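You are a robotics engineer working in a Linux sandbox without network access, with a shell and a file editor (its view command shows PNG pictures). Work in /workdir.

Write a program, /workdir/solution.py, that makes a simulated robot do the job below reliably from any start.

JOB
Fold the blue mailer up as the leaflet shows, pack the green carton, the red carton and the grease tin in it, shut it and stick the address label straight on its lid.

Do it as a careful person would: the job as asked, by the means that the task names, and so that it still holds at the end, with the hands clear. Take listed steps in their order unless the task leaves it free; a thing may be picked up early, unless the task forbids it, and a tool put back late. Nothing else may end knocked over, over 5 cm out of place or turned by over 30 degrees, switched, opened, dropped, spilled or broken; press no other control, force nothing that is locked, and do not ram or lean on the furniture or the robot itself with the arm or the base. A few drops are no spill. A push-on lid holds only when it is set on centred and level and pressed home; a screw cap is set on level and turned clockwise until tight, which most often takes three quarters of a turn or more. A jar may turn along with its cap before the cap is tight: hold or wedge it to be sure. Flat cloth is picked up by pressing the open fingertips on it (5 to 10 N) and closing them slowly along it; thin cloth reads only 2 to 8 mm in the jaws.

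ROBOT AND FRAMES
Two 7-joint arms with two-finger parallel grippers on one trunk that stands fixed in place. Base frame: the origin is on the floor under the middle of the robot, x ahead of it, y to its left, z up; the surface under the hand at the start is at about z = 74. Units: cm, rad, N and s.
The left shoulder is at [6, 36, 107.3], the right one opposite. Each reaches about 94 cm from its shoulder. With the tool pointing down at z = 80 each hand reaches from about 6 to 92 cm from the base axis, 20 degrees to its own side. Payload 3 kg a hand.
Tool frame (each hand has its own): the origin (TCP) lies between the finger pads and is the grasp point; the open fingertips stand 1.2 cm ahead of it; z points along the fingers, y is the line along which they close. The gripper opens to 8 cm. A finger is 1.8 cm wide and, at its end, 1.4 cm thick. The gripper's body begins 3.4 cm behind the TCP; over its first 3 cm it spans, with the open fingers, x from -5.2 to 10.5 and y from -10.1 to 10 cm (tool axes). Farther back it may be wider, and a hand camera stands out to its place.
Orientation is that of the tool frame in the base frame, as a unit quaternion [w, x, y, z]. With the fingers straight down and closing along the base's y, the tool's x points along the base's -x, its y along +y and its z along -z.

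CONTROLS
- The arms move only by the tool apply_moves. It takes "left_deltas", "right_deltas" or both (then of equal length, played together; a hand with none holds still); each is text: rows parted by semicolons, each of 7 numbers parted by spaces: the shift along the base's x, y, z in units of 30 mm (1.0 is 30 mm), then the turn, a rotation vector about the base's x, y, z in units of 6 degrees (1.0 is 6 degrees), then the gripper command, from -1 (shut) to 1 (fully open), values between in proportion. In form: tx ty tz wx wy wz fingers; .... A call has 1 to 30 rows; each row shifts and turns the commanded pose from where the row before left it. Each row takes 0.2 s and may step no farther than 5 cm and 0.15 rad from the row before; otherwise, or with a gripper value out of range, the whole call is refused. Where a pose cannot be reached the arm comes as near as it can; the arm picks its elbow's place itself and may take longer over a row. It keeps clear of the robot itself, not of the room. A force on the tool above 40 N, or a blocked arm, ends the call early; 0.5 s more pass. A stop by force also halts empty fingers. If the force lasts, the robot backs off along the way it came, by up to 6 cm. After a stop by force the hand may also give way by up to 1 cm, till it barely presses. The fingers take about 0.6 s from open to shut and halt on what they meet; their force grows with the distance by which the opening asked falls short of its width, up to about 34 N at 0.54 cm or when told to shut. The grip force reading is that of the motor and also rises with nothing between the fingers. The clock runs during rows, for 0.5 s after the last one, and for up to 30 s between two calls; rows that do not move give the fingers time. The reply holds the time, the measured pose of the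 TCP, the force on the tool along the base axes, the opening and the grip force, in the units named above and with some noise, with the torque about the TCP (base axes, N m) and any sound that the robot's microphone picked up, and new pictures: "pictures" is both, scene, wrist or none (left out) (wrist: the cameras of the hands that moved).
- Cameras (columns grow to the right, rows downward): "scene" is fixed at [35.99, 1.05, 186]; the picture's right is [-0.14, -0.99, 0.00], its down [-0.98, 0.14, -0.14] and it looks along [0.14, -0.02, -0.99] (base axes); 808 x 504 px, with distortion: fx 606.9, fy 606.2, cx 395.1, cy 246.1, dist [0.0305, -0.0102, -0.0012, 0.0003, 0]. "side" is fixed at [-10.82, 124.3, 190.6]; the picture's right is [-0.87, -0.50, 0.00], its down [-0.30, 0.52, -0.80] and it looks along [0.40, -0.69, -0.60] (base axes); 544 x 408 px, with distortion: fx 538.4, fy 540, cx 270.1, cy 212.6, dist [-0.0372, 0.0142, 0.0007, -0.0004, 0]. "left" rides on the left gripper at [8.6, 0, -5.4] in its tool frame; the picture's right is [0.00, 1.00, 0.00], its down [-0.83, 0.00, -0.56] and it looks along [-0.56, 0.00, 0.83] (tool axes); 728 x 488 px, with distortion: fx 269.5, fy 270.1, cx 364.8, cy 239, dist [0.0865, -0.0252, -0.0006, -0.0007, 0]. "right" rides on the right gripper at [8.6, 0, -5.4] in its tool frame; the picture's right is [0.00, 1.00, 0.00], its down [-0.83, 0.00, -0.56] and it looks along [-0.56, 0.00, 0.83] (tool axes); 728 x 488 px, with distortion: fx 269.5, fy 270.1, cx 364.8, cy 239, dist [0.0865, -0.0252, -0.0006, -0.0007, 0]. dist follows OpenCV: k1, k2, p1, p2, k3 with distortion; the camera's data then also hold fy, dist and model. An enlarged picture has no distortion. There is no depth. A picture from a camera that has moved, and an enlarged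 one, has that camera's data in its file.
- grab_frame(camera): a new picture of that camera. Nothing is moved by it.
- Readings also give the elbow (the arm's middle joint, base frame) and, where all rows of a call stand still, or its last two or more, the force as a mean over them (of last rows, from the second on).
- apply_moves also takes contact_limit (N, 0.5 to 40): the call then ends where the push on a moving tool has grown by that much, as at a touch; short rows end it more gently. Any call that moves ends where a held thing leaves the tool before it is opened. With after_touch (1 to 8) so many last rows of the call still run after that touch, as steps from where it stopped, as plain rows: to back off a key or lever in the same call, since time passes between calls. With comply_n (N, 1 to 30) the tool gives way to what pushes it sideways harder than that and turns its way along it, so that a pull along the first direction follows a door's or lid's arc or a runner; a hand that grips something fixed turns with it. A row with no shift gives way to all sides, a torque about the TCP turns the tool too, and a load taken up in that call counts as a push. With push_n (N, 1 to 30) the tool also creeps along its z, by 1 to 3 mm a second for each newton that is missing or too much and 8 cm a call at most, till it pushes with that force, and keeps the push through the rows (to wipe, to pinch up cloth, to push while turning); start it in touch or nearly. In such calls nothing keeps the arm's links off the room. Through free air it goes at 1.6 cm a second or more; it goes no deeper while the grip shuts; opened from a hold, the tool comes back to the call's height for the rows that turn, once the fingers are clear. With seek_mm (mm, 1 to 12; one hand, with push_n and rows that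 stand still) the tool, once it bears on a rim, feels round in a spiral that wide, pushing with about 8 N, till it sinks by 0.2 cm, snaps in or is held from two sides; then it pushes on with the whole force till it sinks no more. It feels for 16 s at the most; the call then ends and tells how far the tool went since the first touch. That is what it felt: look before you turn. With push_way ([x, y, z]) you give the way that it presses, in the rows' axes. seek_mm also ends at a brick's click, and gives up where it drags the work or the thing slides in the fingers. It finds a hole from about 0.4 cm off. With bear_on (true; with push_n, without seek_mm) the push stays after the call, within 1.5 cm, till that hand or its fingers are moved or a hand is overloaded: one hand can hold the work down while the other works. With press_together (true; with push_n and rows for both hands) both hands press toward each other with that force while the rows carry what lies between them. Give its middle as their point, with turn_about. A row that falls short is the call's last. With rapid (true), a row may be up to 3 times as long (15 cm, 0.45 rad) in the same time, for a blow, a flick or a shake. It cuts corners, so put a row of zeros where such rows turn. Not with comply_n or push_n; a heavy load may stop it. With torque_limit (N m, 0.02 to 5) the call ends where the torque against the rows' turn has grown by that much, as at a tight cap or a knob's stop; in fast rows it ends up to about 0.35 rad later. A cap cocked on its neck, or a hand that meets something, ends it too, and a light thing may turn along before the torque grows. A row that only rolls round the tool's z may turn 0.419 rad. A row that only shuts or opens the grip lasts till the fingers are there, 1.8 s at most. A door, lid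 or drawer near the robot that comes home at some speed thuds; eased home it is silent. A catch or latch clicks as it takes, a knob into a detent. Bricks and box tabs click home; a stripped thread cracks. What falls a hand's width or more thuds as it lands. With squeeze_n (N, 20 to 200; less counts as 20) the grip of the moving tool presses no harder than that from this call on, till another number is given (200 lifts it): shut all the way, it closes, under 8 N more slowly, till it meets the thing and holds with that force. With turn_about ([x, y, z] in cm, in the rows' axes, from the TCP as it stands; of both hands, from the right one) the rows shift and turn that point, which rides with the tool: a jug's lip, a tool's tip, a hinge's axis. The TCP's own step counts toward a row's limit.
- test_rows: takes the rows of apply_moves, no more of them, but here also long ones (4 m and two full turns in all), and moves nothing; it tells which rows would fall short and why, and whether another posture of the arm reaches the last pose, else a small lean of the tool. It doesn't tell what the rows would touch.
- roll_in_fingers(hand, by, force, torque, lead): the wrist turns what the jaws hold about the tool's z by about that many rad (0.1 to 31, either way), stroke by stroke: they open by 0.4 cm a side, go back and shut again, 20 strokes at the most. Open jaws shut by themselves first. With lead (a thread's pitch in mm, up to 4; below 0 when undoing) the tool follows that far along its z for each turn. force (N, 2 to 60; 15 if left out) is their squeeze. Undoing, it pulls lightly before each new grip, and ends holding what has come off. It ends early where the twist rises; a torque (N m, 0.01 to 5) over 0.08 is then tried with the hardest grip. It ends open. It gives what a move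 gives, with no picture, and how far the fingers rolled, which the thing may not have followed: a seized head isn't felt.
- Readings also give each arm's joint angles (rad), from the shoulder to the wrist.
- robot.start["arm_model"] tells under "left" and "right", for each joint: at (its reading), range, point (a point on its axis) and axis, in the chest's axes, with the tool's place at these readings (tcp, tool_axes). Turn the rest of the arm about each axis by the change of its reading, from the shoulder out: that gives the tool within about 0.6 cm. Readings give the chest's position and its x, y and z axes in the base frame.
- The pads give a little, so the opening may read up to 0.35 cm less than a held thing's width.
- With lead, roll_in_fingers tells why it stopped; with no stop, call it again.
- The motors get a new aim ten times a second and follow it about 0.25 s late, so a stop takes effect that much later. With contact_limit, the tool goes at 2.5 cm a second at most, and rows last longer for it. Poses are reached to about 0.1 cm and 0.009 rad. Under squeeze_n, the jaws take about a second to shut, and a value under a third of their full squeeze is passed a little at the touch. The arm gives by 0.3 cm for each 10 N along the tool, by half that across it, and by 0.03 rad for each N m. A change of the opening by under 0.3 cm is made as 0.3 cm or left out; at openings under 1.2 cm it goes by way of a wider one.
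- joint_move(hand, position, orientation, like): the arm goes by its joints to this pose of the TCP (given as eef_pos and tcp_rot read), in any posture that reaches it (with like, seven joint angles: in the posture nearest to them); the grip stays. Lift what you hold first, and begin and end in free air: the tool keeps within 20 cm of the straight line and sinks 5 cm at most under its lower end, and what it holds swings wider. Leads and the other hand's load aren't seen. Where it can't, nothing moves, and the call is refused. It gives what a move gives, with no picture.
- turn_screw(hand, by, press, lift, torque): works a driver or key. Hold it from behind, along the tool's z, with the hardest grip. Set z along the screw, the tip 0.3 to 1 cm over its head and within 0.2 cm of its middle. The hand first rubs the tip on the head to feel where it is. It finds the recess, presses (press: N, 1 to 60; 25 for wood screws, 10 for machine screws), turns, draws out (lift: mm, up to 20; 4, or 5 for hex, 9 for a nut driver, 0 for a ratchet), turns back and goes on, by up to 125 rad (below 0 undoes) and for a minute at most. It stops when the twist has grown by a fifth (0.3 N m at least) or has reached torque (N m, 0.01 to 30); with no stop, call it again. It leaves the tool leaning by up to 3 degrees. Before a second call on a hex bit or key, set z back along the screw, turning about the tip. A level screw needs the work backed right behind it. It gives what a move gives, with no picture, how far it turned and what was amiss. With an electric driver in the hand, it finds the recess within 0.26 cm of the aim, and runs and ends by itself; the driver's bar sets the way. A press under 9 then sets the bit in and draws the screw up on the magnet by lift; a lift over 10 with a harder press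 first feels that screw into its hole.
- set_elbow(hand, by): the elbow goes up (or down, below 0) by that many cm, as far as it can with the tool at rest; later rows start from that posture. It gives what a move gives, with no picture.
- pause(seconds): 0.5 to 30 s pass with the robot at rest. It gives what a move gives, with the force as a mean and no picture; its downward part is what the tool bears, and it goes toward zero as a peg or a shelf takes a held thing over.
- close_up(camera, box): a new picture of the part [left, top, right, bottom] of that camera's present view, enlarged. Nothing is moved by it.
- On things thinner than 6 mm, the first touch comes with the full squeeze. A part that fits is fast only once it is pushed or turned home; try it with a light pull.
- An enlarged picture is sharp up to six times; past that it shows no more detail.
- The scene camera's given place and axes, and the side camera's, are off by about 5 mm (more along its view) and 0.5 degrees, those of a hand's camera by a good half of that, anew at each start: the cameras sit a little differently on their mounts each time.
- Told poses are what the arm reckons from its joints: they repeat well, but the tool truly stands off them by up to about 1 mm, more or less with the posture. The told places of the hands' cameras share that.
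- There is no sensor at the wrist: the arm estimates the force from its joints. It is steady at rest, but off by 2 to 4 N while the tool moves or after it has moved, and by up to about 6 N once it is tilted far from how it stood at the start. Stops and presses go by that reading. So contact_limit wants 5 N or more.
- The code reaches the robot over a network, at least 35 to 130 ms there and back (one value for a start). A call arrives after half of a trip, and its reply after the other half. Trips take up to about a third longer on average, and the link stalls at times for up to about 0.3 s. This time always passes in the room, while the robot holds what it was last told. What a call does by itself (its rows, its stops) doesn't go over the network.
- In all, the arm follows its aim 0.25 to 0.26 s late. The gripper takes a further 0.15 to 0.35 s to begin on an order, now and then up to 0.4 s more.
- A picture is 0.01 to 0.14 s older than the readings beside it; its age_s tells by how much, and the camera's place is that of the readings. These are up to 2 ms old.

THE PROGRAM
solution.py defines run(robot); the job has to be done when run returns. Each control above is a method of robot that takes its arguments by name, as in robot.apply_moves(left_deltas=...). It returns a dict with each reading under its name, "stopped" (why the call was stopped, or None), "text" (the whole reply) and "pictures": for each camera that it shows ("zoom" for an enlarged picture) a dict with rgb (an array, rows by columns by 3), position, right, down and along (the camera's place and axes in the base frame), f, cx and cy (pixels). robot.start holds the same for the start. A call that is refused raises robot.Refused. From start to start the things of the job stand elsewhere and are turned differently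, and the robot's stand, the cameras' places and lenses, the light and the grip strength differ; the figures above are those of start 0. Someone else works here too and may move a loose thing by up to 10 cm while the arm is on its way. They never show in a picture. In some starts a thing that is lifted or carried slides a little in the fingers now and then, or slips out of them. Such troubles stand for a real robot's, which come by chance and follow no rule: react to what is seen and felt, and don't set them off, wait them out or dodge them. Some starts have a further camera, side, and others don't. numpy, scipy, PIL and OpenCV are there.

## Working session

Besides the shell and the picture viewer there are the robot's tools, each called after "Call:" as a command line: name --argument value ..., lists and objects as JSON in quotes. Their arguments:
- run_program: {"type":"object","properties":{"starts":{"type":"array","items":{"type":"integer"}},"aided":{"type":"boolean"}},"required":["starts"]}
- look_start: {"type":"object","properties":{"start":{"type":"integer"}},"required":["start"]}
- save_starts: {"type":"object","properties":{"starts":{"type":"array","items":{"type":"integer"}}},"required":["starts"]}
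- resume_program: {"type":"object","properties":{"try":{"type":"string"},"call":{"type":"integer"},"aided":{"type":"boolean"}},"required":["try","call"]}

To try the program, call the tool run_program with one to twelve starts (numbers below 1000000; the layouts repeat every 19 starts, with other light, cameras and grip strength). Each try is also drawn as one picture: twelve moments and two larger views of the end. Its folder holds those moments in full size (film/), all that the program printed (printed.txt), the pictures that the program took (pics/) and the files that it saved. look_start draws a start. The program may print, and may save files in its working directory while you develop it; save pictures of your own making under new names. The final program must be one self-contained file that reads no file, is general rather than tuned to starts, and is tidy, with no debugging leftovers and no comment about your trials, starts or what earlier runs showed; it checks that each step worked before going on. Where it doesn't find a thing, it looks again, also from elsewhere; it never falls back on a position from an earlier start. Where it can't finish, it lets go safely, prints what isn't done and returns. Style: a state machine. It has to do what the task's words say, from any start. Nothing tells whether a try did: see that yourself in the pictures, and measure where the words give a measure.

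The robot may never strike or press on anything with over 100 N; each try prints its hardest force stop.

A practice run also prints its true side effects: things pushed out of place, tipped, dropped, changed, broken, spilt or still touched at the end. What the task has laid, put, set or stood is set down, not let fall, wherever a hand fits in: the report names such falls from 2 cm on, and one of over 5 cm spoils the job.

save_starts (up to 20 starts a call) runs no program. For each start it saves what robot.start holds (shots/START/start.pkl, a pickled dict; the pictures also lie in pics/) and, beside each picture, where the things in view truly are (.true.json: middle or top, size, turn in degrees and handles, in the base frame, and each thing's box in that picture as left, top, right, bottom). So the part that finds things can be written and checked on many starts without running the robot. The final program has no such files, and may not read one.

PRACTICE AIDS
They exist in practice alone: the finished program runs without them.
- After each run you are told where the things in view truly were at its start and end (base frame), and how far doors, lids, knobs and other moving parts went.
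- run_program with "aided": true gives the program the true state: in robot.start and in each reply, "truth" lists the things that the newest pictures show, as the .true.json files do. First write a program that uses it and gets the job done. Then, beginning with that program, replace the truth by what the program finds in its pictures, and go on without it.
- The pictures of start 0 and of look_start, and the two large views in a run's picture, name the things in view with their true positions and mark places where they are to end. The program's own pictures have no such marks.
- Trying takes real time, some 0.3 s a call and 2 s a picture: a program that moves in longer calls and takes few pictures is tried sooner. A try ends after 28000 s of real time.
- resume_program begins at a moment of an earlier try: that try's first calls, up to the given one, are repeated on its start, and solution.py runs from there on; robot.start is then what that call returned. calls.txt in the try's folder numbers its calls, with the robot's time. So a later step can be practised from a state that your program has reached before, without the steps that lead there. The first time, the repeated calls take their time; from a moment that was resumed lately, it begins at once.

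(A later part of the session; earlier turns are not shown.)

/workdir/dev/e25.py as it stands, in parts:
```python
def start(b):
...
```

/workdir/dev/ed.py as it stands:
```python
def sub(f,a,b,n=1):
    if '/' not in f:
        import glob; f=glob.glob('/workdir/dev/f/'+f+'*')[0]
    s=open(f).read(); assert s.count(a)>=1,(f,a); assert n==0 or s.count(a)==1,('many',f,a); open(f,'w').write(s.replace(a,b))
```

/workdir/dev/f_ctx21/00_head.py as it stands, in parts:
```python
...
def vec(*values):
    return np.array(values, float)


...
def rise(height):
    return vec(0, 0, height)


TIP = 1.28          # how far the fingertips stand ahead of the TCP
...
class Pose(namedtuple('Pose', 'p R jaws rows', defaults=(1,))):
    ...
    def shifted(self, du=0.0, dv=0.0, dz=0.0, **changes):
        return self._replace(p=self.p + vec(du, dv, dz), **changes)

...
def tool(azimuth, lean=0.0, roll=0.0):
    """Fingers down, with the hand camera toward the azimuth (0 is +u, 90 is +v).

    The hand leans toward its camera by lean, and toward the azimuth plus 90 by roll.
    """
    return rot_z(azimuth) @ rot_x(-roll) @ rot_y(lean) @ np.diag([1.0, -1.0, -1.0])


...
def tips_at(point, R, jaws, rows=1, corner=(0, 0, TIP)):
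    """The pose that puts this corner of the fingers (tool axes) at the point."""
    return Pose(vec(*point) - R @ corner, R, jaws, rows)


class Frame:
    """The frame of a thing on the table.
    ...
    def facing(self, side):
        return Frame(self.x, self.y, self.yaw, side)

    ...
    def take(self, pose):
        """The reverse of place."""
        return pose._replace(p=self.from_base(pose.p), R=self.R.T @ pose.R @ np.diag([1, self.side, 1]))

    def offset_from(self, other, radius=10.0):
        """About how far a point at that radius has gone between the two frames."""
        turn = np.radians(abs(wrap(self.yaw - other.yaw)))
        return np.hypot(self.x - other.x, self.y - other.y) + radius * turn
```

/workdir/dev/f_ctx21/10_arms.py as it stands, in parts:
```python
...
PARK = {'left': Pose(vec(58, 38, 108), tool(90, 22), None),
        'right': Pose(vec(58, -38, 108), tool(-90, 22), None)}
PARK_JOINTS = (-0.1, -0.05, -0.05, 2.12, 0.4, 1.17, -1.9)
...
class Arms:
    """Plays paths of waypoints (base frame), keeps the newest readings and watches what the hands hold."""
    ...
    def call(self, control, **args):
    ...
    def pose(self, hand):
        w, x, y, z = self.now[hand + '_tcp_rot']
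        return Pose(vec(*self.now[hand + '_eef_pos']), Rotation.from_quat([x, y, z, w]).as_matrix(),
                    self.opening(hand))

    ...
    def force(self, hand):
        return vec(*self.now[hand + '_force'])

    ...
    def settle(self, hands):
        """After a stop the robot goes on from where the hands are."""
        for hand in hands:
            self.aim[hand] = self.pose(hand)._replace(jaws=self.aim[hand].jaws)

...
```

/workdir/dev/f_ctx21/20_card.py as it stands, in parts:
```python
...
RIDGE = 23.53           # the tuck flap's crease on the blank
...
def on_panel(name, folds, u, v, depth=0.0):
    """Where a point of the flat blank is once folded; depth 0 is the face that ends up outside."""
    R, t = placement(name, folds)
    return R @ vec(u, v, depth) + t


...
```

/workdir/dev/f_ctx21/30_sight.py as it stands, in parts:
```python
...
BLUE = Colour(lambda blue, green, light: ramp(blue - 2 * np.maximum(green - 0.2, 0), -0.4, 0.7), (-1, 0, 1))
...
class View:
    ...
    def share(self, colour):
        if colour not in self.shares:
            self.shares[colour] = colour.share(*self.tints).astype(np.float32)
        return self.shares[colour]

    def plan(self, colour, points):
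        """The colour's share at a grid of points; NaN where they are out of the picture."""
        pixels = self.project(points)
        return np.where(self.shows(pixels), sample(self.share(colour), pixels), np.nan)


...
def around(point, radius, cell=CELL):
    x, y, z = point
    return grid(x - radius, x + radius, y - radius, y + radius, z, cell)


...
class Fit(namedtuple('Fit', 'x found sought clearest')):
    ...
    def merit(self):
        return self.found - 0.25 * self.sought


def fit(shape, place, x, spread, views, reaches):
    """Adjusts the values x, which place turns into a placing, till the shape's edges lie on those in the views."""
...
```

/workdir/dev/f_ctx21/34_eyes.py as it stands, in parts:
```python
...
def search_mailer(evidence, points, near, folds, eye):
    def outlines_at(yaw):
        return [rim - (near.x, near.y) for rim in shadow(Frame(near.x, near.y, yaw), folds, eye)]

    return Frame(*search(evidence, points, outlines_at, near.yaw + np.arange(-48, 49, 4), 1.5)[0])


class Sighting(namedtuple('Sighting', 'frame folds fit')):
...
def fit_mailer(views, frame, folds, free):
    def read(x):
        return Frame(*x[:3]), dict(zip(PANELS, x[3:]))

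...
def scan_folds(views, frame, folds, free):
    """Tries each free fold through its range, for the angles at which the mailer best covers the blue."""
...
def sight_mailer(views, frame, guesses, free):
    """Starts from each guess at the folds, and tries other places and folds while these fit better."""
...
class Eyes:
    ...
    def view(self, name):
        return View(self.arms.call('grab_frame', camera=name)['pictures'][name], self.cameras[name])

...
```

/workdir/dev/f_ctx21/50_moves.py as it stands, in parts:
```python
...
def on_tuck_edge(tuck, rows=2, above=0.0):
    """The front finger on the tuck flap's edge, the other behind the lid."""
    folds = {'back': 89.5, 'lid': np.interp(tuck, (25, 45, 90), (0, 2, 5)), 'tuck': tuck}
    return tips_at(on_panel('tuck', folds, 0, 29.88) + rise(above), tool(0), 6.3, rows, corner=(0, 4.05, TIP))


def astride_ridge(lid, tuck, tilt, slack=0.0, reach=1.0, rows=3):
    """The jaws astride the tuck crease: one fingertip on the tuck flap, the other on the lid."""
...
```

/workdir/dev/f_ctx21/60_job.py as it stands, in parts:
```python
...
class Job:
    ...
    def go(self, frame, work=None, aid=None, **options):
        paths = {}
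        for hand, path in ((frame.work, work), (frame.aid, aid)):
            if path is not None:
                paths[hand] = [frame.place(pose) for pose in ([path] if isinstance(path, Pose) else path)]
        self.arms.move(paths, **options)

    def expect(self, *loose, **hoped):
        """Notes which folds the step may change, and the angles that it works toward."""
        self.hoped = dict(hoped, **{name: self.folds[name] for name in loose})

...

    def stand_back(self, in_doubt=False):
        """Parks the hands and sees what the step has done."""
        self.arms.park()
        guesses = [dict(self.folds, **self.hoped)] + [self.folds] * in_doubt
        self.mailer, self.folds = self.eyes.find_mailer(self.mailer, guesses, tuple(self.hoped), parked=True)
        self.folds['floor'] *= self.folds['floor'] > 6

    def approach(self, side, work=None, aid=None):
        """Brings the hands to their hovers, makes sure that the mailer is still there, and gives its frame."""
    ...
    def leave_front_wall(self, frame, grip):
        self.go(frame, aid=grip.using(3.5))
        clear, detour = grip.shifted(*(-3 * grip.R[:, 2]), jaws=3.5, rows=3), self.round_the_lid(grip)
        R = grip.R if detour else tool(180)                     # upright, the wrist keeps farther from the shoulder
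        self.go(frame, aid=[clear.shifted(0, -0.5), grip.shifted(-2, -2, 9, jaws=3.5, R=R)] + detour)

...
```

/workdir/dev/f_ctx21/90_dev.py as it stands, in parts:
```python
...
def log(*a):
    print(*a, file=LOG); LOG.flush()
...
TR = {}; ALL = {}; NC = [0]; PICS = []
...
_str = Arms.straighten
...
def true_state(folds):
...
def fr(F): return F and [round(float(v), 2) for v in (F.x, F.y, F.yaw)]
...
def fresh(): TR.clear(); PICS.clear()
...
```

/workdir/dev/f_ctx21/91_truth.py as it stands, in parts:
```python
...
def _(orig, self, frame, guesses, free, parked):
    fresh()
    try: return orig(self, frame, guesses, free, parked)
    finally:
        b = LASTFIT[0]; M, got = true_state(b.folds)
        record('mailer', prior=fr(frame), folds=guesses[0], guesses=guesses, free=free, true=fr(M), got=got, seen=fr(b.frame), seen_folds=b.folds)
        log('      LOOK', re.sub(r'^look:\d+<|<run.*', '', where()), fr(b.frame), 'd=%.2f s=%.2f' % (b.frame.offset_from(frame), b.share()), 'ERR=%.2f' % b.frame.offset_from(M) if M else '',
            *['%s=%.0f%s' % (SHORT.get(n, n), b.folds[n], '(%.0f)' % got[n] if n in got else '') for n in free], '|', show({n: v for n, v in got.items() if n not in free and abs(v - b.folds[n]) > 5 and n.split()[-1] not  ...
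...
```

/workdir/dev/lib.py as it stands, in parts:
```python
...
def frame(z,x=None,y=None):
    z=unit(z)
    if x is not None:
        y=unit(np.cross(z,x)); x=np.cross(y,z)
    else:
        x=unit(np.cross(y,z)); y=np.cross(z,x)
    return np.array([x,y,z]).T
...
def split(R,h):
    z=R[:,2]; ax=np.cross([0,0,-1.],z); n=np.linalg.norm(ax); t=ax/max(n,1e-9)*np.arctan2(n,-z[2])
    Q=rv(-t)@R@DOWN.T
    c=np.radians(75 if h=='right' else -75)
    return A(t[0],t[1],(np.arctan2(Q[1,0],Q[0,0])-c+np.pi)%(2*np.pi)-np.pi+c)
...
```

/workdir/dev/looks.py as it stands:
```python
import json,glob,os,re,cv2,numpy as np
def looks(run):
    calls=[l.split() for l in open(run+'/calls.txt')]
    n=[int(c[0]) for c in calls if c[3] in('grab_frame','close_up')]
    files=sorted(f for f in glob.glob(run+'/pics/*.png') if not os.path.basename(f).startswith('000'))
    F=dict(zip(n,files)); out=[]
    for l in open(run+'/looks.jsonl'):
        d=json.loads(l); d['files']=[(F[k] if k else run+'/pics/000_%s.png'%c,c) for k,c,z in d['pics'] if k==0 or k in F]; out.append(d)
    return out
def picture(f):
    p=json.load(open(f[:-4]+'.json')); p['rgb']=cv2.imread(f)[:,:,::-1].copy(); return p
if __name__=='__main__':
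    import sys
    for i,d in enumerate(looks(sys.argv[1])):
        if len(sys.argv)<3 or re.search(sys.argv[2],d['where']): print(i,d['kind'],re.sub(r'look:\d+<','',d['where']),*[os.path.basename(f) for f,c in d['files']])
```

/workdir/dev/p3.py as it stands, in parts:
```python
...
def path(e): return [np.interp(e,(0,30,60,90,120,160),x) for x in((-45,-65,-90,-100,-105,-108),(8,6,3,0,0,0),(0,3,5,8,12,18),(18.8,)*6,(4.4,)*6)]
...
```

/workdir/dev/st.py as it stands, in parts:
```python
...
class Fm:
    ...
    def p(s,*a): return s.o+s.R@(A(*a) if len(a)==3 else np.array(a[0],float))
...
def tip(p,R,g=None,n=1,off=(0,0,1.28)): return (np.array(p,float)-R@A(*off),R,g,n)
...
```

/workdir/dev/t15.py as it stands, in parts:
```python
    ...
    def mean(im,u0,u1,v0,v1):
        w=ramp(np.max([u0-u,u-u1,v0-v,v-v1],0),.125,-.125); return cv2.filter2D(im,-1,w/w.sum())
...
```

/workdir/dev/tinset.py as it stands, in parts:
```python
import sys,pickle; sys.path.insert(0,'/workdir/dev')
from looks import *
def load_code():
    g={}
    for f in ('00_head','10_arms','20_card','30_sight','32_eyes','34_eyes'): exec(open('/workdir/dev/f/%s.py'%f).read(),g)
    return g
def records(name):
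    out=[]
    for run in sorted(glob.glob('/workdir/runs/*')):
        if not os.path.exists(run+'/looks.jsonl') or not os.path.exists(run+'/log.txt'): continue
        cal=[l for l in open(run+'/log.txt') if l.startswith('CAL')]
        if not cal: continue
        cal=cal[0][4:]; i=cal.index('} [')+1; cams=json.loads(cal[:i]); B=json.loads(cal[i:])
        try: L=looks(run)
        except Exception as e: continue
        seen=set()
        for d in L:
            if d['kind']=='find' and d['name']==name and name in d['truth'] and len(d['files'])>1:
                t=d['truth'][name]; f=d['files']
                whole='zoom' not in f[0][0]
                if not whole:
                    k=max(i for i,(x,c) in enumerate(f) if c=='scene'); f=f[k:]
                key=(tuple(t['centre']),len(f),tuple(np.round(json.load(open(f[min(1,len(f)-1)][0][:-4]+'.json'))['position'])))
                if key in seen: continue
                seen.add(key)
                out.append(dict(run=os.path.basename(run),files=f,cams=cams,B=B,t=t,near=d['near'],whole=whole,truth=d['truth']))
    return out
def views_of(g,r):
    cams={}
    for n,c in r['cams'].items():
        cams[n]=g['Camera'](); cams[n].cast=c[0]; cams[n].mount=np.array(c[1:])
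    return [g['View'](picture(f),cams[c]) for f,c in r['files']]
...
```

```bash
cd /workdir; cat runs/1[2-5]*/log.txt | grep "LOOK stand_back:[0-9]*<back_wall" | grep -o " F=[0-9]*" | sort | uniq -c | tr '\n' ' '; cat > dev/h5.py <<'E'
import sys; sys.path.insert(0,'/workdir/dev')
from tinset import *
g=load_code(); globals().update(g); run='/workdir/runs/150_start109'
cal=[l for l in open(run+'/log.txt') if l.startswith('CAL')][0][4:]; cams=json.loads(cal[:cal.index('} [')+1])
L=[d for d in looks(run) if d['kind']=='mailer' and 'stand_back' in d['where']]
for d in L[3:8]:
    V=views_of(g,dict(cams=cams,files=d['files'])); print(d['where'][:40],[{k:round(x[k]) for k in d['free']} for x in d['guesses']],{k:round(d['seen_folds'][k]) for k in d['free']})
    G=d['guesses']
    for guesses in ([dict(G[0],front=86),dict(G[0],floor=0)],[dict(G[0],front=86)]+G[1:]):
        b=sight_mailer(V,Frame(*d['prior']),guesses,d['free']); print('    ',{k:round(b.folds[k]) for k in d['free']},round(b.share(),2))
E
python3 dev/h5.py
```

```text
      2  F=83       4  F=84      16  F=85      17  F=86       9  F=87 stand_back:1424<recover:2026 [{'floor': 0, 'back': 78, 'lid': 0, 'front': 87}, {'floor': 0, 'back': 45, 'lid': 0, 'front': 87}] {'floor': 43, 'back': 43, 'lid': -1, 'front': 85}
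     {'floor': 43, 'back': 43, 'lid': -1, 'front': 85} 0.9
     {'floor': 43, 'back': 44, 'lid': -1, 'front': 85} 0.89
stand_back:1424<square_up:1556 [{'floor': 43, 'back': 43, 'front': 85}] {'floor': 34, 'back': 72, 'front': 52}
     {'floor': 0, 'back': 38, 'front': 84} 0.91
     {'floor': 34, 'back': 72, 'front': 52} 0.65
stand_back:1424<recover:2026 [{'floor': 0, 'back': 78, 'lid': -1, 'front': 52}, {'floor': 34, 'back': 72, 'lid': -1, 'front': 52}] {'floor': 35, 'back': 72, 'lid': 0, 'front': 52}
     {'floor': 0, 'back': 37, 'lid': 0, 'front': 85} 0.53
     {'floor': 36, 'back': 72, 'lid': 1, 'front': 51} 0.45
stand_back:1424<recover:2026 [{'floor': 0, 'back': 78, 'lid': 0, 'front': 52}, {'floor': 35, 'back': 72, 'lid': 0, 'front': 52}] {'floor': 34, 'back': 72, 'lid': 0, 'front': 52}
     {'floor': 2, 'back': 39, 'lid': -1, 'front': 83} 0.89
     {'floor': 33, 'back': 70, 'lid': 0, 'front': 53} 0.71
stand_back:1424<recover:2026 [{'floor': 0, 'back': 78, 'lid': 0, 'front': 52}, {'floor': 34, 'back': 72, 'lid': 0, 'front': 52}] {'floor': 34, 'back': 72, 'lid': 0, 'front': 52}Traceback (most recent call last):
  File "/workdir/dev/h5.py", line 10, in <module>
    b=sight_mailer(V,Frame(*d['prior']),guesses,d['free']); print('    ',{k:round(b.folds[k]) for k in d['free']},round(b.share(),2))
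  File "<string>", line 64, in sight_mailer
IndexError: list index out of range
```

```bash
cd /workdir; cat > dev/h5.py <<'E'
import sys; sys.path.insert(0,'/workdir/dev')
from tinset import *
g=load_code(); globals().update(g); run='/workdir/runs/150_start109'
cal=[l for l in open(run+'/log.txt') if l.startswith('CAL')][0][4:]; cams=json.loads(cal[:cal.index('} [')+1])
L=[d for d in looks(run) if d['kind']=='mailer' and 'stand_back' in d['where']]
for d in L[3:5]:
    V=views_of(g,dict(cams=cams,files=d['files'])); print(d['where'][:40],[{k:round(x[k]) for k in d['free']} for x in d['guesses']],{k:round(d['seen_folds'][k]) for k in d['free']})
    G=d['guesses']; free=('floor','back','lid')
    for fl,bk in ((43,43),(0,78),(0,43),(34,72),(0,0)):
        b=sight_mailer(V,Frame(*d['prior']),[dict(G[0],front=86,floor=fl,back=bk)],free); print('    ',fl,bk,{k:round(b.folds[k]) for k in d['free']},round(b.share(),2))
E
python3 dev/h5.py
```

```text
stand_back:1424<recover:2026 [{'floor': 0, 'back': 78, 'lid': 0, 'front': 87}, {'floor': 0, 'back': 45, 'lid': 0, 'front': 87}] {'floor': 43, 'back': 43, 'lid': -1, 'front': 85}
     43 43 {'floor': 43, 'back': 43, 'lid': -1, 'front': 86} 0.9
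     0 78 {'floor': 43, 'back': 43, 'lid': -1, 'front': 86} 0.9
     0 43 {'floor': 43, 'back': 44, 'lid': -1, 'front': 86} 0.9
     34 72 {'floor': 43, 'back': 43, 'lid': -1, 'front': 86} 0.9
     0 0 {'floor': 43, 'back': 43, 'lid': -1, 'front': 86} 0.9
stand_back:1424<square_up:1556 [{'floor': 43, 'back': 43, 'front': 85}] {'floor': 34, 'back': 72, 'front': 52}
     43 43 {'floor': 34, 'back': 71, 'front': 86} 0.61
     0 78 {'floor': 0, 'back': 38, 'front': 86} 0.91
     0 43 {'floor': 0, 'back': 38, 'front': 86} 0.91
     34 72 {'floor': 35, 'back': 72, 'front': 86} 0.61
     0 0 {'floor': 0, 'back': 37, 'front': 86} 0.91
```

```bash
cd /workdir/dev; python3 - <<'E'
from ed import sub
sub('34','''def sight_mailer(views, frame, guesses, free):
    """Starts from each guess at the folds, and tries other places and folds while these fit better."""
    def best_of(starts, *known):
        sightings = [*known] + [fit_mailer(views, *start, free) for start in starts]
        return max(sightings, key=lambda sighting: sighting.fit.merit() + 4 * (sighting is sightings[0]))

    best = best_of((frame, folds) for folds in guesses)
    points = around(frame.origin, 48, 0.5)
    evidence = np.nan_to_num(views[0].plan(BLUE, points), nan=0.4)
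    for _ in range(4):
        starts = [(search_mailer(evidence, points, best.frame, folds, views[0].position), folds) for folds in guesses]
        starts = [start for start in starts if start[0].offset_from(best.frame) > 1.2]
        scanned = scan_folds(views, best.frame, best.folds, free)
        if best.frame.offset_from(frame) > 1 or any(abs(scanned[name] - best.folds[name]) > 8 for name in free):
            starts.append((best.frame, scanned))
        before, best = best, best_of(starts, best)
        if best is before:
            break
    return best
''','''def best_of(sightings):
    """The first of them, unless another fits clearly better."""
    return max(sightings, key=lambda sighting: sighting.fit.merit() + 4 * (sighting is sightings[0]))


def sight_mailer(views, frame, guesses, free):
    return best_of([follow_guess(views, frame, folds, free) for folds in guesses])


def follow_guess(views, frame, folds, free):
    """Starts from a guess at the folds, and tries other places and folds while these fit better."""
    best = fit_mailer(views, frame, folds, free)
    points = around(frame.origin, 48, 0.5)
    evidence = np.nan_to_num(views[0].plan(BLUE, points), nan=0.4)
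    for _ in range(4):
        place = search_mailer(evidence, points, best.frame, folds, views[0].position)
        starts = [(place, folds)] * bool(place.offset_from(best.frame) > 1.2)
        scanned = scan_folds(views, best.frame, best.folds, free)
        if best.frame.offset_from(frame) > 1 or any(abs(scanned[name] - best.folds[name]) > 8 for name in free):
            starts.append((best.frame, scanned))
        before, best = best, best_of([best] + [fit_mailer(views, *start, free) for start in starts])
        if best is before:
            break
    return best
''')
sub('60',"self.expect('floor', 'back', 'front')","self.expect('floor', 'back')")
sub('60','''        self.leave_front_wall(goal, grip)
        self.stand_back()
''','''        self.leave_front_wall(goal, grip)
        self.stand_back(in_doubt=True)
''')
sub('60',"self.expect('lid', 'front', floor=0.0, back=78.0)","self.expect('lid', floor=0.0, back=78.0)")
sub('60','''        self.go(frame, aid=[hover] + down)
''','''        self.go(frame, aid=hover)
        self.arms.take_posture(frame.aid, frame.place(hover), WRIST_OUT)
        self.go(frame, aid=down)
''')
sub('10','''                self.straighten(hand)

    def straighten(self, hand):
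        x, y, z, w = Rotation.from_matrix(PARK[hand].R).as_quat()
        self.call('joint_move', hand=hand, position=PARK[hand].p.tolist(), orientation=[w, x, y, z],
                  like=list(PARK_JOINTS))
        self.settle([hand])
''','''                self.take_posture(hand, PARK[hand], PARK_JOINTS)

    def take_posture(self, hand, pose, joints):
        """Goes to the pose in the posture nearest to those joint angles."""
        x, y, z, w = Rotation.from_matrix(pose.R).as_quat()
        self.call('joint_move', hand=hand, position=pose.p.tolist(), orientation=[w, x, y, z], like=list(joints))
        self.settle([hand])
''')
sub('10','''MID_YAW =''','''WRIST_OUT = (-0.5, 0.25, 0.8, 2.35, -0.3, 0.4, -1.0)        # keeps the left forearm out of the lid's swing
MID_YAW =''')
sub('90','''_str = Arms.straighten
def straighten(self, hand):
    j = vec(*self.now[hand + '_joint angles']); _str(self, hand); log('   straighten', hand, j, vec(*self.now[hand + '_joint angles']))
Arms.straighten = straighten''','''_str = Arms.take_posture
def take_posture(self, hand, *a):
    j = vec(*self.now[hand + '_joint angles']); _str(self, hand, *a); log('   posture', hand, j, vec(*self.now[hand + '_joint angles']))
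Arms.take_posture = take_posture''')
E
cat > h6.py <<'E'
import sys,time; sys.path.insert(0,'/workdir/dev')
from tinset import *
from multiprocessing import Pool
g=load_code(); old={}
for f in ('00_head','10_arms','20_card','30_sight','32_eyes','34_eyes'): exec(open('/workdir/dev/f_ctx21/%s.py'%f).read(),old)
R=[]
for run in sorted(glob.glob('/workdir/runs/1[1-5]*')):
    try: cal=[l for l in open(run+'/log.txt') if l.startswith('CAL')][0][4:]; cams=json.loads(cal[:cal.index('} [')+1]); L=looks(run)
    except Exception: continue
    n=0
    for d in L:
        if d['kind']=='mailer' and len(d.get('guesses',()))>1 and d['true'] and len(d['files'])==3 and 'zoom' in d['files'][0][0] and set(d['guesses'][0])==set(g['PANELS']):
            n+=1
            if n<=3: R.append((run,cams,d))
def one(a):
    run,cams,d=a; out=[]
    for G in (old,g):
        t=time.time(); V=views_of(G,dict(cams=cams,files=d['files'])); b=G['sight_mailer'](V,G['Frame'](*d['prior']),d['guesses'],d['free'])
        out.append((b.frame.offset_from(G['Frame'](*d['true'])),max([abs(b.folds[n]-d['got'][n]) for n in d['free'] if n in d['got'] and n.split()[-1] not in('top','inner')],default=0),b.share(),time.time()-t))
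    return run[14:],d['files'][0][0][-12:],out
cv2.setNumThreads(1); print(len(R))
with Pool(2) as p: O=p.map(one,R)
for r,f,o in O:
    if max(o[0][0],o[1][0])>.8 or max(o[0][1],o[1][1])>8: print(r,f,np.round(o,2).tolist())
print(np.mean([o for r,f,o in O],0))
E
time python3 h6.py
```

```text
63
143_start93 343_zoom.png [[1.32, 0.0, 0.86, 1.11], [1.32, 0.0, 0.86, 1.29]]
[[0.16511313 0.21555127 0.7625012  0.86098079]
 [0.16585473 0.23873663 0.76570798 1.06460897]]
real	1m7.409s
user	1m59.980s
sys	0m0.807s
```

```bash
cd /workdir; cat runs/1[2-5]*/log.txt | grep -A1 "fold_tuck:" | grep -v "^--" | cut -c1-150 | grep "fold_tuck:.*|\ l" | awk '{print $3,$6,$7,$8}' | sed 's/fold_tuck:[0-9]*//' | paste - - | head -40; cat runs/1[2-5]*/log.txt | grep "LOOK shut" | awk 'NR%5==1' | cut -c1-160 | head -20
```

```text
 e0.21 F-2,-1,2 o6.29	 e0.17 F-1,0,4 o5.13
 e0.17 F1,3,4 o6.31	 e0.16 F3,4,3 o5.17
 e0.14 F-3,1,2 o6.29	 e0.13 F-1,0,3 o5.15
 e0.20 F-3,1,4 o6.30	 e0.18 F-2,1,4 o5.21
 e0.17 F-1,1,3 o6.29	 e0.22 F0,0,3 o5.20
 e0.17 F0,1,0 o6.27	 e0.16 F0,3,1 o5.10
 e0.14 F0,1,4 o6.27	 e0.13 F-1,1,2 o5.10
 e0.13 F0,2,3 o6.27	 e0.16 F-1,0,2 o5.11
 e0.19 F-1,0,2 o6.32	 e0.15 F0,0,2 o5.19
 e0.05 F-2,2,3 o6.31	 e0.08 F-2,-2,3 o5.17
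 e0.20 F-2,0,5 o6.27	 e0.21 F0,-1,5 o5.13
 e0.17 F-1,2,5 o6.27	 e0.12 F0,0,5 o5.12
 e0.17 F1,1,5 o6.27	 e0.18 F0,-2,6 o5.12
 e0.21 F-3,-2,2 o6.29	 e0.12 F-3,-2,3 o5.13
 e0.24 F0,1,3 o6.31	 e0.29 F-1,0,3 o5.17
 e0.18 F0,2,3 o6.29	 e0.10 F2,0,5 o5.13
 e0.21 F-2,0,2 o6.30	 e0.09 F-1,-1,4 o5.14
 e0.13 F-1,0,4 o6.28	 e0.14 F-1,-1,4 o5.11
 e0.19 F1,0,2 o6.29	 e0.17 F1,2,3 o5.15
 e0.11 F0,-2,4 o6.28	 e0.12 F-1,-2,5 o5.11
 e0.19 F0,-1,2 o6.29	 e0.15 F-1,1,2 o5.14
      LOOK shut:1690 [57.36, -0.02, -89.99] d=0.12 s=0.52 ERR=0.12 | 
      LOOK shut:1690 [57.41, -0.0, -89.42] d=0.27 s=0.65 ERR=0.08 | 
      LOOK shut:1690 [57.29, -0.07, -89.3] d=0.26 s=0.67 ERR=0.06 | 
      LOOK shut:1690 [57.12, -0.05, -90.91] d=0.09 s=0.65 ERR=0.06 | 
      LOOK shut:1690 [56.95, -2.84, -89.25] d=0.04 s=0.52 ERR=0.16 | 
      LOOK shut:1690 [57.53, -0.56, -88.68] d=0.39 s=0.63 ERR=0.11 | 
      LOOK shut:1690 [56.95, 0.06, -89.51] d=0.16 s=0.65 ERR=0.01 | 
      LOOK shut:1690 [57.1, -0.14, -89.73] d=0.05 s=0.62 ERR=0.12 | 
      LOOK shut:1690 [56.87, 0.2, -90.73] d=0.08 s=0.62 ERR=0.10 | 
      LOOK shut:1690 [57.36, -1.38, -89.44] d=0.07 s=0.53 ERR=0.16 | 
      LOOK shut:1838 [57.58, 0.15, -87.59] d=0.55 s=0.60 ERR=0.06 | tuck=112
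      LOOK shut:1838 [57.52, 0.06, -88.95] d=0.16 s=0.60 ERR=0.09 | 
      LOOK shut:1880 [57.62, -0.05, -89.14] d=0.53 s=0.60  | 
      LOOK shut:1880 [57.0, -0.11, -89.35] d=0.46 s=0.57  | 
      LOOK shut:1880 [56.86, -0.05, -89.9] d=0.08 s=0.59  | 
      LOOK shut:1880 [56.74, -2.64, -89.94] d=0.14 s=0.54  | 
      LOOK shut:1880 [57.39, 0.4, -88.18] d=0.69 s=0.56  | 
      LOOK shut:1880 [57.11, 0.08, -90.93] d=0.33 s=0.59  | 
      LOOK shut:1881 [56.89, -0.1, -92.02] d=0.19 s=0.47 ERR=0.12 | Rw=92
      LOOK shut:1881 [56.14, 0.13, -88.28] d=0.10 s=0.62 ERR=0.09 | grep: warning: stray \ before white space
```

```bash
cd /workdir; grep -v "^STATE" runs/150_start115/log.txt | awk '/== crease_tuck/{f=1} /== take_label/{exit} f' | cut -c1-200; grep -v "^STATE" runs/150_start115/log.txt | grep -n "^== " | tr '\n' ' '
```

```text
== crease_tuck call 285
#286 t=586 approach:1430 | r e0.10 F-1,0,2 o3.37 el18,-26 
      LOOK approach:1431<anchor:1470<crease_tuck:1850 [56.15, 0.1, -88.59] d=0.12 s=0.66 ERR=0.23 | 
#290 t=590 anchor:1471 | r e0.04 F-2,0,1 o0.25 el24,-23 
#291 t=596 crease_tuck:1852 | l e0.05 F2,-1,2 o0.25 el21,24 
#292 t=599 crease_tuck:1855 | l e0.14 F0,-2,5 o0.25 el9,12 
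#293 t=603 pause 
#294 t=605 crease_tuck:1858 | l e0.07 F3,-3,1 o3.96 el15,27 
#295 t=609 crease_tuck:1859 | r e0.09 F0,3,0 o3.37 el8,-34 
#296 t=611 stand_back:1422 | l e0.04 F2,-2,2 o3.96 el12,39 | r e0.02 F-1,2,0 o3.37 el12,-37 
      LOOK stand_back:1424<crease_tuck:1860 [56.06, 0.15, -88.27] d=0.16 s=0.80 ERR=0.18 tuck=25(26) lid=-1 | 
== shut call 299
#300 t=615 approach:1430 | l e0.08 F3,0,0 o6.26 el20,20 
      LOOK approach:1431<fold_tuck:1898<shut:1873 [56.07, 0.17, -88.42] d=0.05 s=0.71 ERR=0.13 | 
#304 t=619 fold_tuck:1899 | l e0.11 F0,-2,4 o6.28 el19,19 
#305 t=622 fold_tuck:1901 | l e0.12 F-1,-2,5 o5.11 el20,18 
      LOOK shut:1881 [56.14, 0.13, -88.28] d=0.10 s=0.62 ERR=0.09 | 
#309 t=625 shut:1882 | l e0.15 F2,-1,4 o5.13 el14,16 
      LOOK shut:1881 [56.12, 0.15, -88.1] d=0.06 s=0.64 ERR=0.12 | 
#313 t=629 shut:1882 | l e0.22 F2,-1,6 o4.57 el16,17 
      LOOK shut:1881 [56.07, 0.1, -88.11] d=0.07 s=0.58 ERR=0.06 | 
#317 t=630 shut:1882 | l e1.01 F2,-4,5 o4.55 el17,17 stopped in row 3 (left hand): the held thing left the tool; the commanded pose is now the measu
#318 t=632 shut:1882 | l e0.17 F2,-4,4 o4.48 el18,17 
      LOOK shut:1884 [56.38, 0.12, -87.98] d=0.34 s=0.60 ERR=0.11 | tuck=104
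#322 t=635 shut:1886 | l e0.08 F2,-2,2 o6.52 el19,18 
      LOOK shut:1888 [56.0, 0.11, -88.03] d=0.39 s=0.60 ERR=0.09 | 
#326 t=638 shut:1890 | l e0.30 F1,2,10 o6.46 el19,17 
#327 t=651 pause 
#328 t=653 shut:1892 | l e0.04 F2,-1,4 o6.50 el16,21 
#329 t=656 stand_back:1422 | l e0.06 F3,-2,0 o6.50 el12,39 | r e0.01 F0,2,-1 o3.37 el12,-37 
      LOOK stand_back:1424<shut:1893 [55.68, 0.12, -87.8] d=0.36 s=0.84 ERR=0.15 lid=89 tuck=89 | 
== shut call 332
1:== survey call 0 8:== front_wall call 9 9:== overhang call 9 17:== overhang call 20 18:== front_wall call 20 31:== front_wall call 35 32:== square_up call 35 44:== square_up call 50 45:== back_wall call 50 67:== square_up call 75 68:== side_wall call 75 105:== side_wall call 118 106:== side_wall call 118 141:== side_wall call 159 142:== centre call 159 153:== centre call 173 154:== pick call 173 156:== take_up call 176 165:== place call 186 174:== pick call 198 176:== pick call 201 178:== take_up call 204 187:== place call 214 196:== pick call 226 198:== pick call 229 200:== take_up call 232 209:== place call 242 218:== pick call 254 220:== pick call 257 221:== wing call 257 232:== wing call 271 243:== wing call 285 244:== crease_tuck call 285 255:== shut call 299 275:== shut call 332 276:== take_label call 332 296:== stick_label call 362 314:== smooth_label call 384 328:== inspect call 404 
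```

```bash
cd /workdir; cat > dev/c_b.py <<'E'
def tell(self, tag):
    fresh(); self.eyes.view('right'); self.eyes.view('left')
    M, got = true_state(self.folds); m = TR.get('blue mailer')
    log(tag, fr(M), m and (m['centre'], m['tilt']), {k: round(got[k], 1) for k in ('back', 'lid', 'tuck') if k in got}, self.arms.force('left'))
def custom(self):
    self.expect('lid', 'tuck'); self.stand_back(); tell(self, 'before')
    frame = self.approach(-1, [on_tuck_edge(25, 1, above=9).shifted(du=10), on_tuck_edge(25, 1, above=5)])
    for pose, tag in [(on_tuck_edge(25, 2, above=1), 'a1'), (on_tuck_edge(25, 3, above=0.2), 'a.2')] + [(on_tuck_edge(t), t) for t in (30, 38, 46, 58, 70, 82)]:
        self.go(frame, [pose]); tell(self, tag)
E
python3 dev/res.py runs/150_start115 299 dev/c_b.py
```

```text
shut 299 [56.06, 0.15, -88.27]
```

Call:
resume_program --try "runs/149_start115" --call 306 --aided true

```text
start 115: the program ran to its end; ended at 644 s after 40 calls; force stops 0; side effects: none; picture: runs/152_start115/film.png
truly, at the start (base frame, cm): blue mailer middle [43.3, -1.0, 74.1], turned -92.0 degrees; green carton middle [49.1, 29.9, 75.6], turned -87.0 degrees; blue mailer inside top [43.7, -1.0, 74.3], turned -92.0 degrees; red carton middle [41.3, 29.6, 75.6], turned -87.0 degrees; grease tin middle [33.7, 29.2, 75.6], turned -87.0 degrees; address label middle [39.4, -39.8, 81.5], turned -73.0 degrees; blue mailer right lid wing middle [60.9, -13.0, 74.1], turned to 0.0 degrees (shut 90.0, open 0.0); blue mailer right back ear middle [51.8, -13.4, 74.1], turned to 0.0 degrees (shut 90.0, open 0.0); blue mailer lid middle [61.3, -1.8, 74.1], turned to -0.0 degrees (shut 90.0, open 0.0); blue mailer tuck flap middle [69.9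, -2.2, 74.1], turned to -0.0 degrees (shut 90.0, open 0.0); blue mailer back wall middle [52.4, -1.4, 74.1], turned to -0.0 degrees (shut 90.0, open 0.0); order board middle [41.1, 29.6, 74.4], turned -87.0 degrees; blue mailer right outer wall middle [42.8, -14.3, 74.1], turned to -0.0 degrees (shut 90.0, open 0.0); blue mailer right wall top middle [42.6, -18.1, 74.1], turned to 0.0 degrees (shut 90.0, open 0.0); blue mailer left inner wall middle [44.2, 19.8, 74.1], turned to 0.0 degrees (shut 90.0, open 0.0); blue mailer right inner wall middle [42.4, -21.8, 74.1], turned to 0.0 degrees (shut 90.0, open 0.0)
truly, at the end (base frame, cm): blue mailer middle [56.0, 0.1, 74.1], turned -88.0 degrees; green carton middle [56.9, -2.8, 75.1], turned 3.0 degrees; blue mailer inside top [56.4, 0.1, 74.3], turned -88.0 degrees; red carton middle [56.6, 3.1, 75.1], turned 2.0 degrees; grease tin middle [55.6, 0.1, 76.7], turned 95.0 degrees; address label middle [39.5, -40.0, 81.5], turned -77.0 degrees; label feeder middle [43.6, -39.0, 77.7], turned -77.0 degrees; orange towel middle [59.7, 51.0, 75.9], its own corners [[56.8, 46.2, 74.3], [51.1, 54.6, 74.3], [54.7, 55.9, 78.0], [72.1, 42.6, 74.3]], 36% lying open; blue mailer left lid wing middle [59.0, 8.7, 86.6], turned to 95.3 degrees (shut 90.0, open 0.0); blue mailer right lid wing middle [59.6, -8.4, 86.6], turned to 92.6 degrees (shut 90.0, open 0.0); order board middle [41.1, 29.6, 74.4], turned -87.0 degrees; blue mailer left wall top middle [55.7, 9.6, 81.0], turned to 90.6 degrees (shut 90.0, open 0.0); blue mailer right wall top middle [56.4, -9.4, 81.0], turned to 92.6 degrees (shut 90.0, open 0.0); teal swim shirt middle [63.7, -62.9, 77.2], its own corners (two of the hem, then the upper outer ends) [[71.6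, -62.4, 74.1], [64.4, -63.3, 74.1], [58.8, -53.1, 74.1], [69.2, -70.6, 74.1]], the middle of its top edge [55.3, -60.7, 74.5], 21% lying open; blue mailer tuck flap middle [60.6, 0.2, 94.8], turned to 25.5 degrees (shut 90.0, open 0.0); blue mailer left outer wall middle [55.7, 9.9, 77.6], turned to 89.6 degrees (shut 90.0, open 0.0)
truly, parts that move: blue mailer right lid wing turns from 90 (shut) to 0 (open) degrees: 0 at the start, 0 to 156.9 on the way, 92.6 at the end; blue mailer right back ear turns from 90 (shut) to 0 (open) degrees: 0 at the start, -1.2 to 144.8 on the way, 89.5 at the end; blue mailer lid turns from 90 (shut) to 0 (open) degrees: -0 at the start, -2.1 to 12.8 on the way, 0.1 at the end; blue mailer tuck flap turns from 90 (shut) to 0 (open) degrees: -0 at the start, -0 to 49.5 on the way, 25.5 at the end; blue mailer back wall turns from 90 (shut) to 0 (open) degrees: -0 at the start, -0 to 91.1 on the way, 89.2 at the end; blue mailer right outer wall turns from 90 (shut) to 0 (open) degrees: -0 at the start, -0 to 90.4 on the way, 89.6 at the end; blue mailer right wall top turns from 90 (shut) to 0 (open) degrees: 0 at the start, 0 to 97.8 on the way, 92.6 at the end; blue mailer left inner wall turns from 90 (shut) to 0 (open) degrees: 0 at the start, 0 to 109 on the way, 88.8 at the end
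Not done: shut the lid, stick the label
```

```bash
cd /workdir; cut -c1-200 runs/152_start115/log.txt | grep -v "^CAL\|^STATE"; cd runs/152_start115; ls pics | grep png | tr '\n' ' '
```

```text
#2 t=622 stand_back:1428 | l e0.07 F1,-3,1 o3.96 el12,37 | r e0.06 F1,1,-1 o3.37 el12,-37 
      LOOK stand_back:1430 [56.0, 0.17, -87.75] d=0.15 s=0.80 ERR=0.14 lid=-1 tuck=25(25) | 
before [56.02, 0.1, -88.1] ([56.0, 0.1, 74.1], 0) {'tuck': 25.4} [ 0.8 -3.   0.7]
#8 t=626 approach:1436 | l e0.14 F3,-2,2 o6.26 el24,27 
      LOOK approach:1437 [56.02, 0.19, -87.91] d=0.05 s=0.74 ERR=0.10 | 
#12 t=629  | l e0.08 F2,-3,2 o6.26 el25,26 
a1 [56.03, 0.09, -87.94] ([56.0, 0.1, 74.1], 0) {'back': 89.1, 'lid': -0.6, 'tuck': 25.4} [ 1.5 -2.7  1.7]
#15 t=630  | l e0.02 F2,-2,2 o6.26 el25,26 
a.2 [56.03, 0.09, -87.94] ([56.0, 0.1, 74.1], 0) {'back': 89.1, 'lid': -0.6, 'tuck': 25.4} [ 1.5 -2.4  1.7]
#18 t=631  | l e0.03 F2,-2,1 o6.26 el25,26 
30 [56.02, 0.09, -87.94] ([56.0, 0.1, 74.1], 0) {'back': 89.1, 'lid': -0.7, 'tuck': 25.6} [ 1.6 -2.3  1. ]
#21 t=632  | l e0.16 F3,-3,3 o6.26 el24,27 
38 [56.02, 0.1, -87.94] ([56.0, 0.1, 74.1], 0) {'back': 89.2, 'lid': 0.9, 'tuck': 31.7} [ 3.3 -3.   3. ]
#24 t=633  | l e0.22 F2,-2,4 o6.26 el24,27 
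46 [56.03, 0.09, -87.83] ([56.0, 0.1, 74.2], 0) {'back': 89.2, 'lid': 1.1, 'tuck': 40.2} [ 2.1 -2.   4.3]
#27 t=634  | l e0.07 F0,-3,1 o6.26 el24,27 
58 [56.01, 0.1, -87.98] ([56.0, 0.1, 74.1], 0) {'back': 89.2, 'lid': 1.0, 'tuck': 24.6} [ 0.3 -3.3  0.8]
#30 t=636  | l e0.08 F3,-1,1 o6.26 el24,26 
70 [56.01, 0.1, -87.97] ([56.0, 0.1, 74.1], 0) {'back': 89.2, 'lid': 1.0, 'tuck': 24.6} [ 3.3 -1.1  1.2]
#33 t=637  | l e0.17 F2,1,6 o6.26 el24,26 
82 [56.05, 0.1, -88.04] ([56.0, 0.1, 74.2], 0) {'back': 89.2, 'lid': -0.1, 'tuck': 30.3} [2.  0.7 6.1]
#36 t=639 withdraw:2055 | l e0.04 F1,0,6 o7.96 el24,26 
#37 t=640 withdraw:2055 | l e0.18 F0,-2,-1 o7.96 el23,27 
#38 t=642 withdraw:2055 | l e0.21 F3,-2,1 o7.96 el12,32 
#39 t=644 withdraw:2058 | l e0.15 F0,-3,0 o7.96 el12,37 | r e0.05 F-1,1,0 o3.37 el12,-37 
347_right.png 349_scene.png 351_zoom.png 352_left.png 353_right.png 354_right.png 355_left.png 357_zoom.png 358_left.png 359_right.png 361_right.png 362_left.png 364_right.png 365_left.png 367_right.png 368_left.png 370_right.png 371_left.png 373_right.png 374_left.png 376_right.png 377_left.png 379_right.png 380_left.png 382_right.png 383_left.png 
```

```bash
cd /workdir; python3 - <<'E'
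import sys; sys.path.insert(0,'/workdir/dev')
from ed import sub
sub('50','''    return tips_at(on_panel('tuck', folds, 0, 29.88) + rise(above), tool(0), 6.3, rows, corner=(0, 4.05, TIP))''',
'''    bite = np.interp(tuck, (25, 58), (0.9, 1.8))                # the flap lags, and must not slip off the finger
    return tips_at(on_panel('tuck', folds, 0, 29.88) + rise(above), tool(0), 6.3, rows, corner=(0, 3.15 + bite, TIP))''')
E
cat > dev/c_b.py <<'E'
def tell(self, tag):
    fresh(); self.eyes.view('left')
    M, got = true_state(self.folds); m = TR.get('blue mailer')
    if not M or 'tuck' not in got: return log(tag, 'unseen')
    F = dict(self.folds, **got); e = on_panel('tuck', F, 0, 29.88); r = on_panel('lid', F, 0, RIDGE); P = M.facing(-1).take(self.arms.pose('left')); tip = P.p + P.R[:, 2] * TIP
    log(tag, {k: round(got[k], 1) for k in ('back', 'lid', 'tuck') if k in got}, 'bite %.2f dz %.2f rear gap %.2f' % (tip[1] - P.jaws / 2 - e[1], tip[2] - e[2], tip[1] + P.jaws / 2 - r[1]), self.arms.force('left'))
def custom(self):
    self.expect('lid', 'tuck'); self.stand_back()
    frame = self.approach(-1, [on_tuck_edge(25, 1, above=9).shifted(du=10), on_tuck_edge(25, 1, above=5)])
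    for pose, tag in [(on_tuck_edge(25, 2, above=1), 'a1'), (on_tuck_edge(25, 3, above=0.2), 'a.2')] + [(on_tuck_edge(t), t) for t in (30, 38, 46, 58, 70, 82)] + [(astride_ridge(4, t, 0, s), t) for t, s in ((100, 0.8), (110, 0.5), (118, 0.1))]:
        self.go(frame, [pose]); tell(self, tag)
E
python3 dev/res.py runs/150_start115 299 dev/c_b.py
```

```text
shut 299 [56.06, 0.15, -88.27]
```

Call:
resume_program --try "runs/149_start115" --call 306 --aided true

```text
start 115: the program ran to its end; ended at 647 s after 36 calls; force stops 0; side effects: none; picture: runs/153_start115/film.png
truly, at the start (base frame, cm): blue mailer middle [43.3, -1.0, 74.1], turned -92.0 degrees; green carton middle [49.1, 29.9, 75.6], turned -87.0 degrees; blue mailer inside top [43.7, -1.0, 74.3], turned -92.0 degrees; red carton middle [41.3, 29.6, 75.6], turned -87.0 degrees; grease tin middle [33.7, 29.2, 75.6], turned -87.0 degrees; address label middle [39.4, -39.8, 81.5], turned -73.0 degrees; blue mailer right lid wing middle [60.9, -13.0, 74.1], turned to 0.0 degrees (shut 90.0, open 0.0); blue mailer right back ear middle [51.8, -13.4, 74.1], turned to 0.0 degrees (shut 90.0, open 0.0); blue mailer lid middle [61.3, -1.8, 74.1], turned to -0.0 degrees (shut 90.0, open 0.0); blue mailer tuck flap middle [69.9, -2.2, 74.1], turned to -0.0 degrees (shut 90.0, open 0.0); blue mailer back wall middle [52.4, -1.4, 74.1], turned to -0.0 degrees (shut 90.0, open 0.0); order board middle [41.1, 29.6, 74.4], turned -87.0 degrees; blue mailer right outer wall middle [42.8, -14.3, 74.1], turned to -0.0 degrees (shut 90.0, open 0.0); blue mailer right wall top middle [42.6, -18.1, 74.1], turned to 0.0 degrees (shut 90.0, open 0.0); blue mailer left inner wall middle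 [44.2, 19.8, 74.1], turned to 0.0 degrees (shut 90.0, open 0.0); blue mailer right inner wall middle [42.4, -21.8, 74.1], turned to 0.0 degrees (shut 90.0, open 0.0)
truly, at the end (base frame, cm): blue mailer middle [56.2, 0.2, 74.1], turned -88.0 degrees; green carton middle [57.0, -2.7, 75.1], turned 2.0 degrees; blue mailer inside top [56.6, 0.2, 74.3], turned -88.0 degrees; red carton middle [56.8, 3.1, 75.1], turned 2.0 degrees; grease tin middle [55.8, 0.1, 76.7], turned 94.0 degrees; address label middle [39.5, -40.0, 81.5], turned -77.0 degrees; label feeder middle [43.6, -39.0, 77.7], turned -77.0 degrees; orange towel middle [59.7, 51.0, 75.9], its own corners [[56.8, 46.2, 74.3], [51.1, 54.6, 74.3], [54.7, 55.9, 78.0], [72.1, 42.6, 74.3]], 36% lying open; blue mailer left lid wing middle [58.8, 8.7, 86.4], turned to 95.3 degrees (shut 90.0, open 0.0); blue mailer right lid wing middle [59.3, -8.3, 86.4], turned to 92.6 degrees (shut 90.0, open 0.0); order board middle [41.1, 29.6, 74.4], turned -87.0 degrees; blue mailer left wall top middle [55.9, 9.7, 81.0], turned to 90.5 degrees (shut 90.0, open 0.0); blue mailer right wall top middle [56.5, -9.4, 81.0], turned to 92.5 degrees (shut 90.0, open 0.0); teal swim shirt middle [63.7, -62.9, 77.2], its own corners (two of the hem, then the upper outer ends) [[71.6, -62.4, 74.1], [64.4, -63.3, 74.1], [58.8, -53.1, 74.1], [69.2, -70.6, 74.1]], the middle of its top edge [55.3, -60.7, 74.5], 21% lying open; blue mailer tuck flap middle [58.7, 0.2, 93.4], turned to 60.9 degrees (shut 90.0, open 0.0); blue mailer left outer wall middle [55.9, 10.0, 77.6], turned to 89.6 degrees (shut 90.0, open 0.0)
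truly, parts that move: blue mailer right lid wing turns from 90 (shut) to 0 (open) degrees: 0 at the start, 0 to 92.6 on the way, 92.6 at the end; blue mailer right back ear turns from 90 (shut) to 0 (open) degrees: 0 at the start, 0 to 0 on the way, 0 at the end; blue mailer lid turns from 90 (shut) to 0 (open) degrees: -0 at the start, -0.6 to 8.5 on the way, 1.4 at the end; blue mailer tuck flap turns from 90 (shut) to 0 (open) degrees: -0 at the start, -0 to 114.3 on the way, 60.9 at the end; blue mailer back wall turns from 90 (shut) to 0 (open) degrees: -0 at the start, -0 to 90.5 on the way, 90.5 at the end; blue mailer right outer wall turns from 90 (shut) to 0 (open) degrees: -0 at the start, -0 to -0 on the way, -0 at the end; blue mailer right wall top turns from 90 (shut) to 0 (open) degrees: 0 at the start, 0 to 92.6 on the way, 92.5 at the end; blue mailer left inner wall turns from 90 (shut) to 0 (open) degrees: 0 at the start, 0 to 88.9 on the way, 88.9 at the end
Not done: shut the lid, stick the label
```

```bash
cd /workdir; cut -c1-200 $(ls -d runs/*_start115 | tail -1)/log.txt | grep -v "^CAL\|^STATE\|^#"
```

```text
      LOOK stand_back:1431 [56.0, 0.18, -87.73] d=0.16 s=0.82 ERR=0.15 lid=-1 tuck=25(25) | 
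      LOOK approach:1438 [56.02, 0.18, -87.87] d=0.04 s=0.72 ERR=0.11 | 
a1 {'back': 89.1, 'lid': -0.6, 'tuck': 25.4} bite 0.60 dz 0.91 rear gap 4.27 [ 2.6 -1.2  0. ]
a.2 {'back': 89.1, 'lid': -0.6, 'tuck': 25.4} bite 0.60 dz 0.14 rear gap 4.27 [ 3.1 -2.1  1.2]
30 {'back': 89.1, 'lid': -0.2, 'tuck': 25.7} bite 0.20 dz -0.25 rear gap 3.80 [2.7 0.3 2.6]
38 {'back': 89.1, 'lid': -0.2, 'tuck': 33.8} bite 0.29 dz -0.28 rear gap 3.09 [ 2.6 -2.   5. ]
46 {'back': 89.1, 'lid': -0.1, 'tuck': 43.4} bite 0.41 dz -0.27 rear gap 2.35 [ 0.  -1.4  5.2]
58 {'back': 89.1, 'lid': 0.9, 'tuck': 57.8} bite 0.79 dz -0.05 rear gap 1.63 [ 0.4 -0.1  5. ]
70 {'back': 89.1, 'lid': 0.9, 'tuck': 71.2} bite 0.72 dz -0.06 rear gap 0.89 [ 0.4 -0.6  7.1]
82 {'back': 89.1, 'lid': 1.0, 'tuck': 85.5} bite 0.63 dz -0.05 rear gap 0.44 [ 1.6 -4.3  4.1]
100 {'back': 89.2, 'lid': 3.8, 'tuck': 97.4} bite 0.26 dz -0.17 rear gap 0.54 [ 1.4 -1.9  4.2]
110 {'back': 89.2, 'lid': 3.7, 'tuck': 106.9} bite 0.51 dz -0.04 rear gap 0.24 [ 1.2 -1.5  5.2]
118 {'back': 89.6, 'lid': 5.2, 'tuck': 114.3} bite 0.96 dz 0.33 rear gap 0.30 [ 0.6 -1.3  3.3]
```

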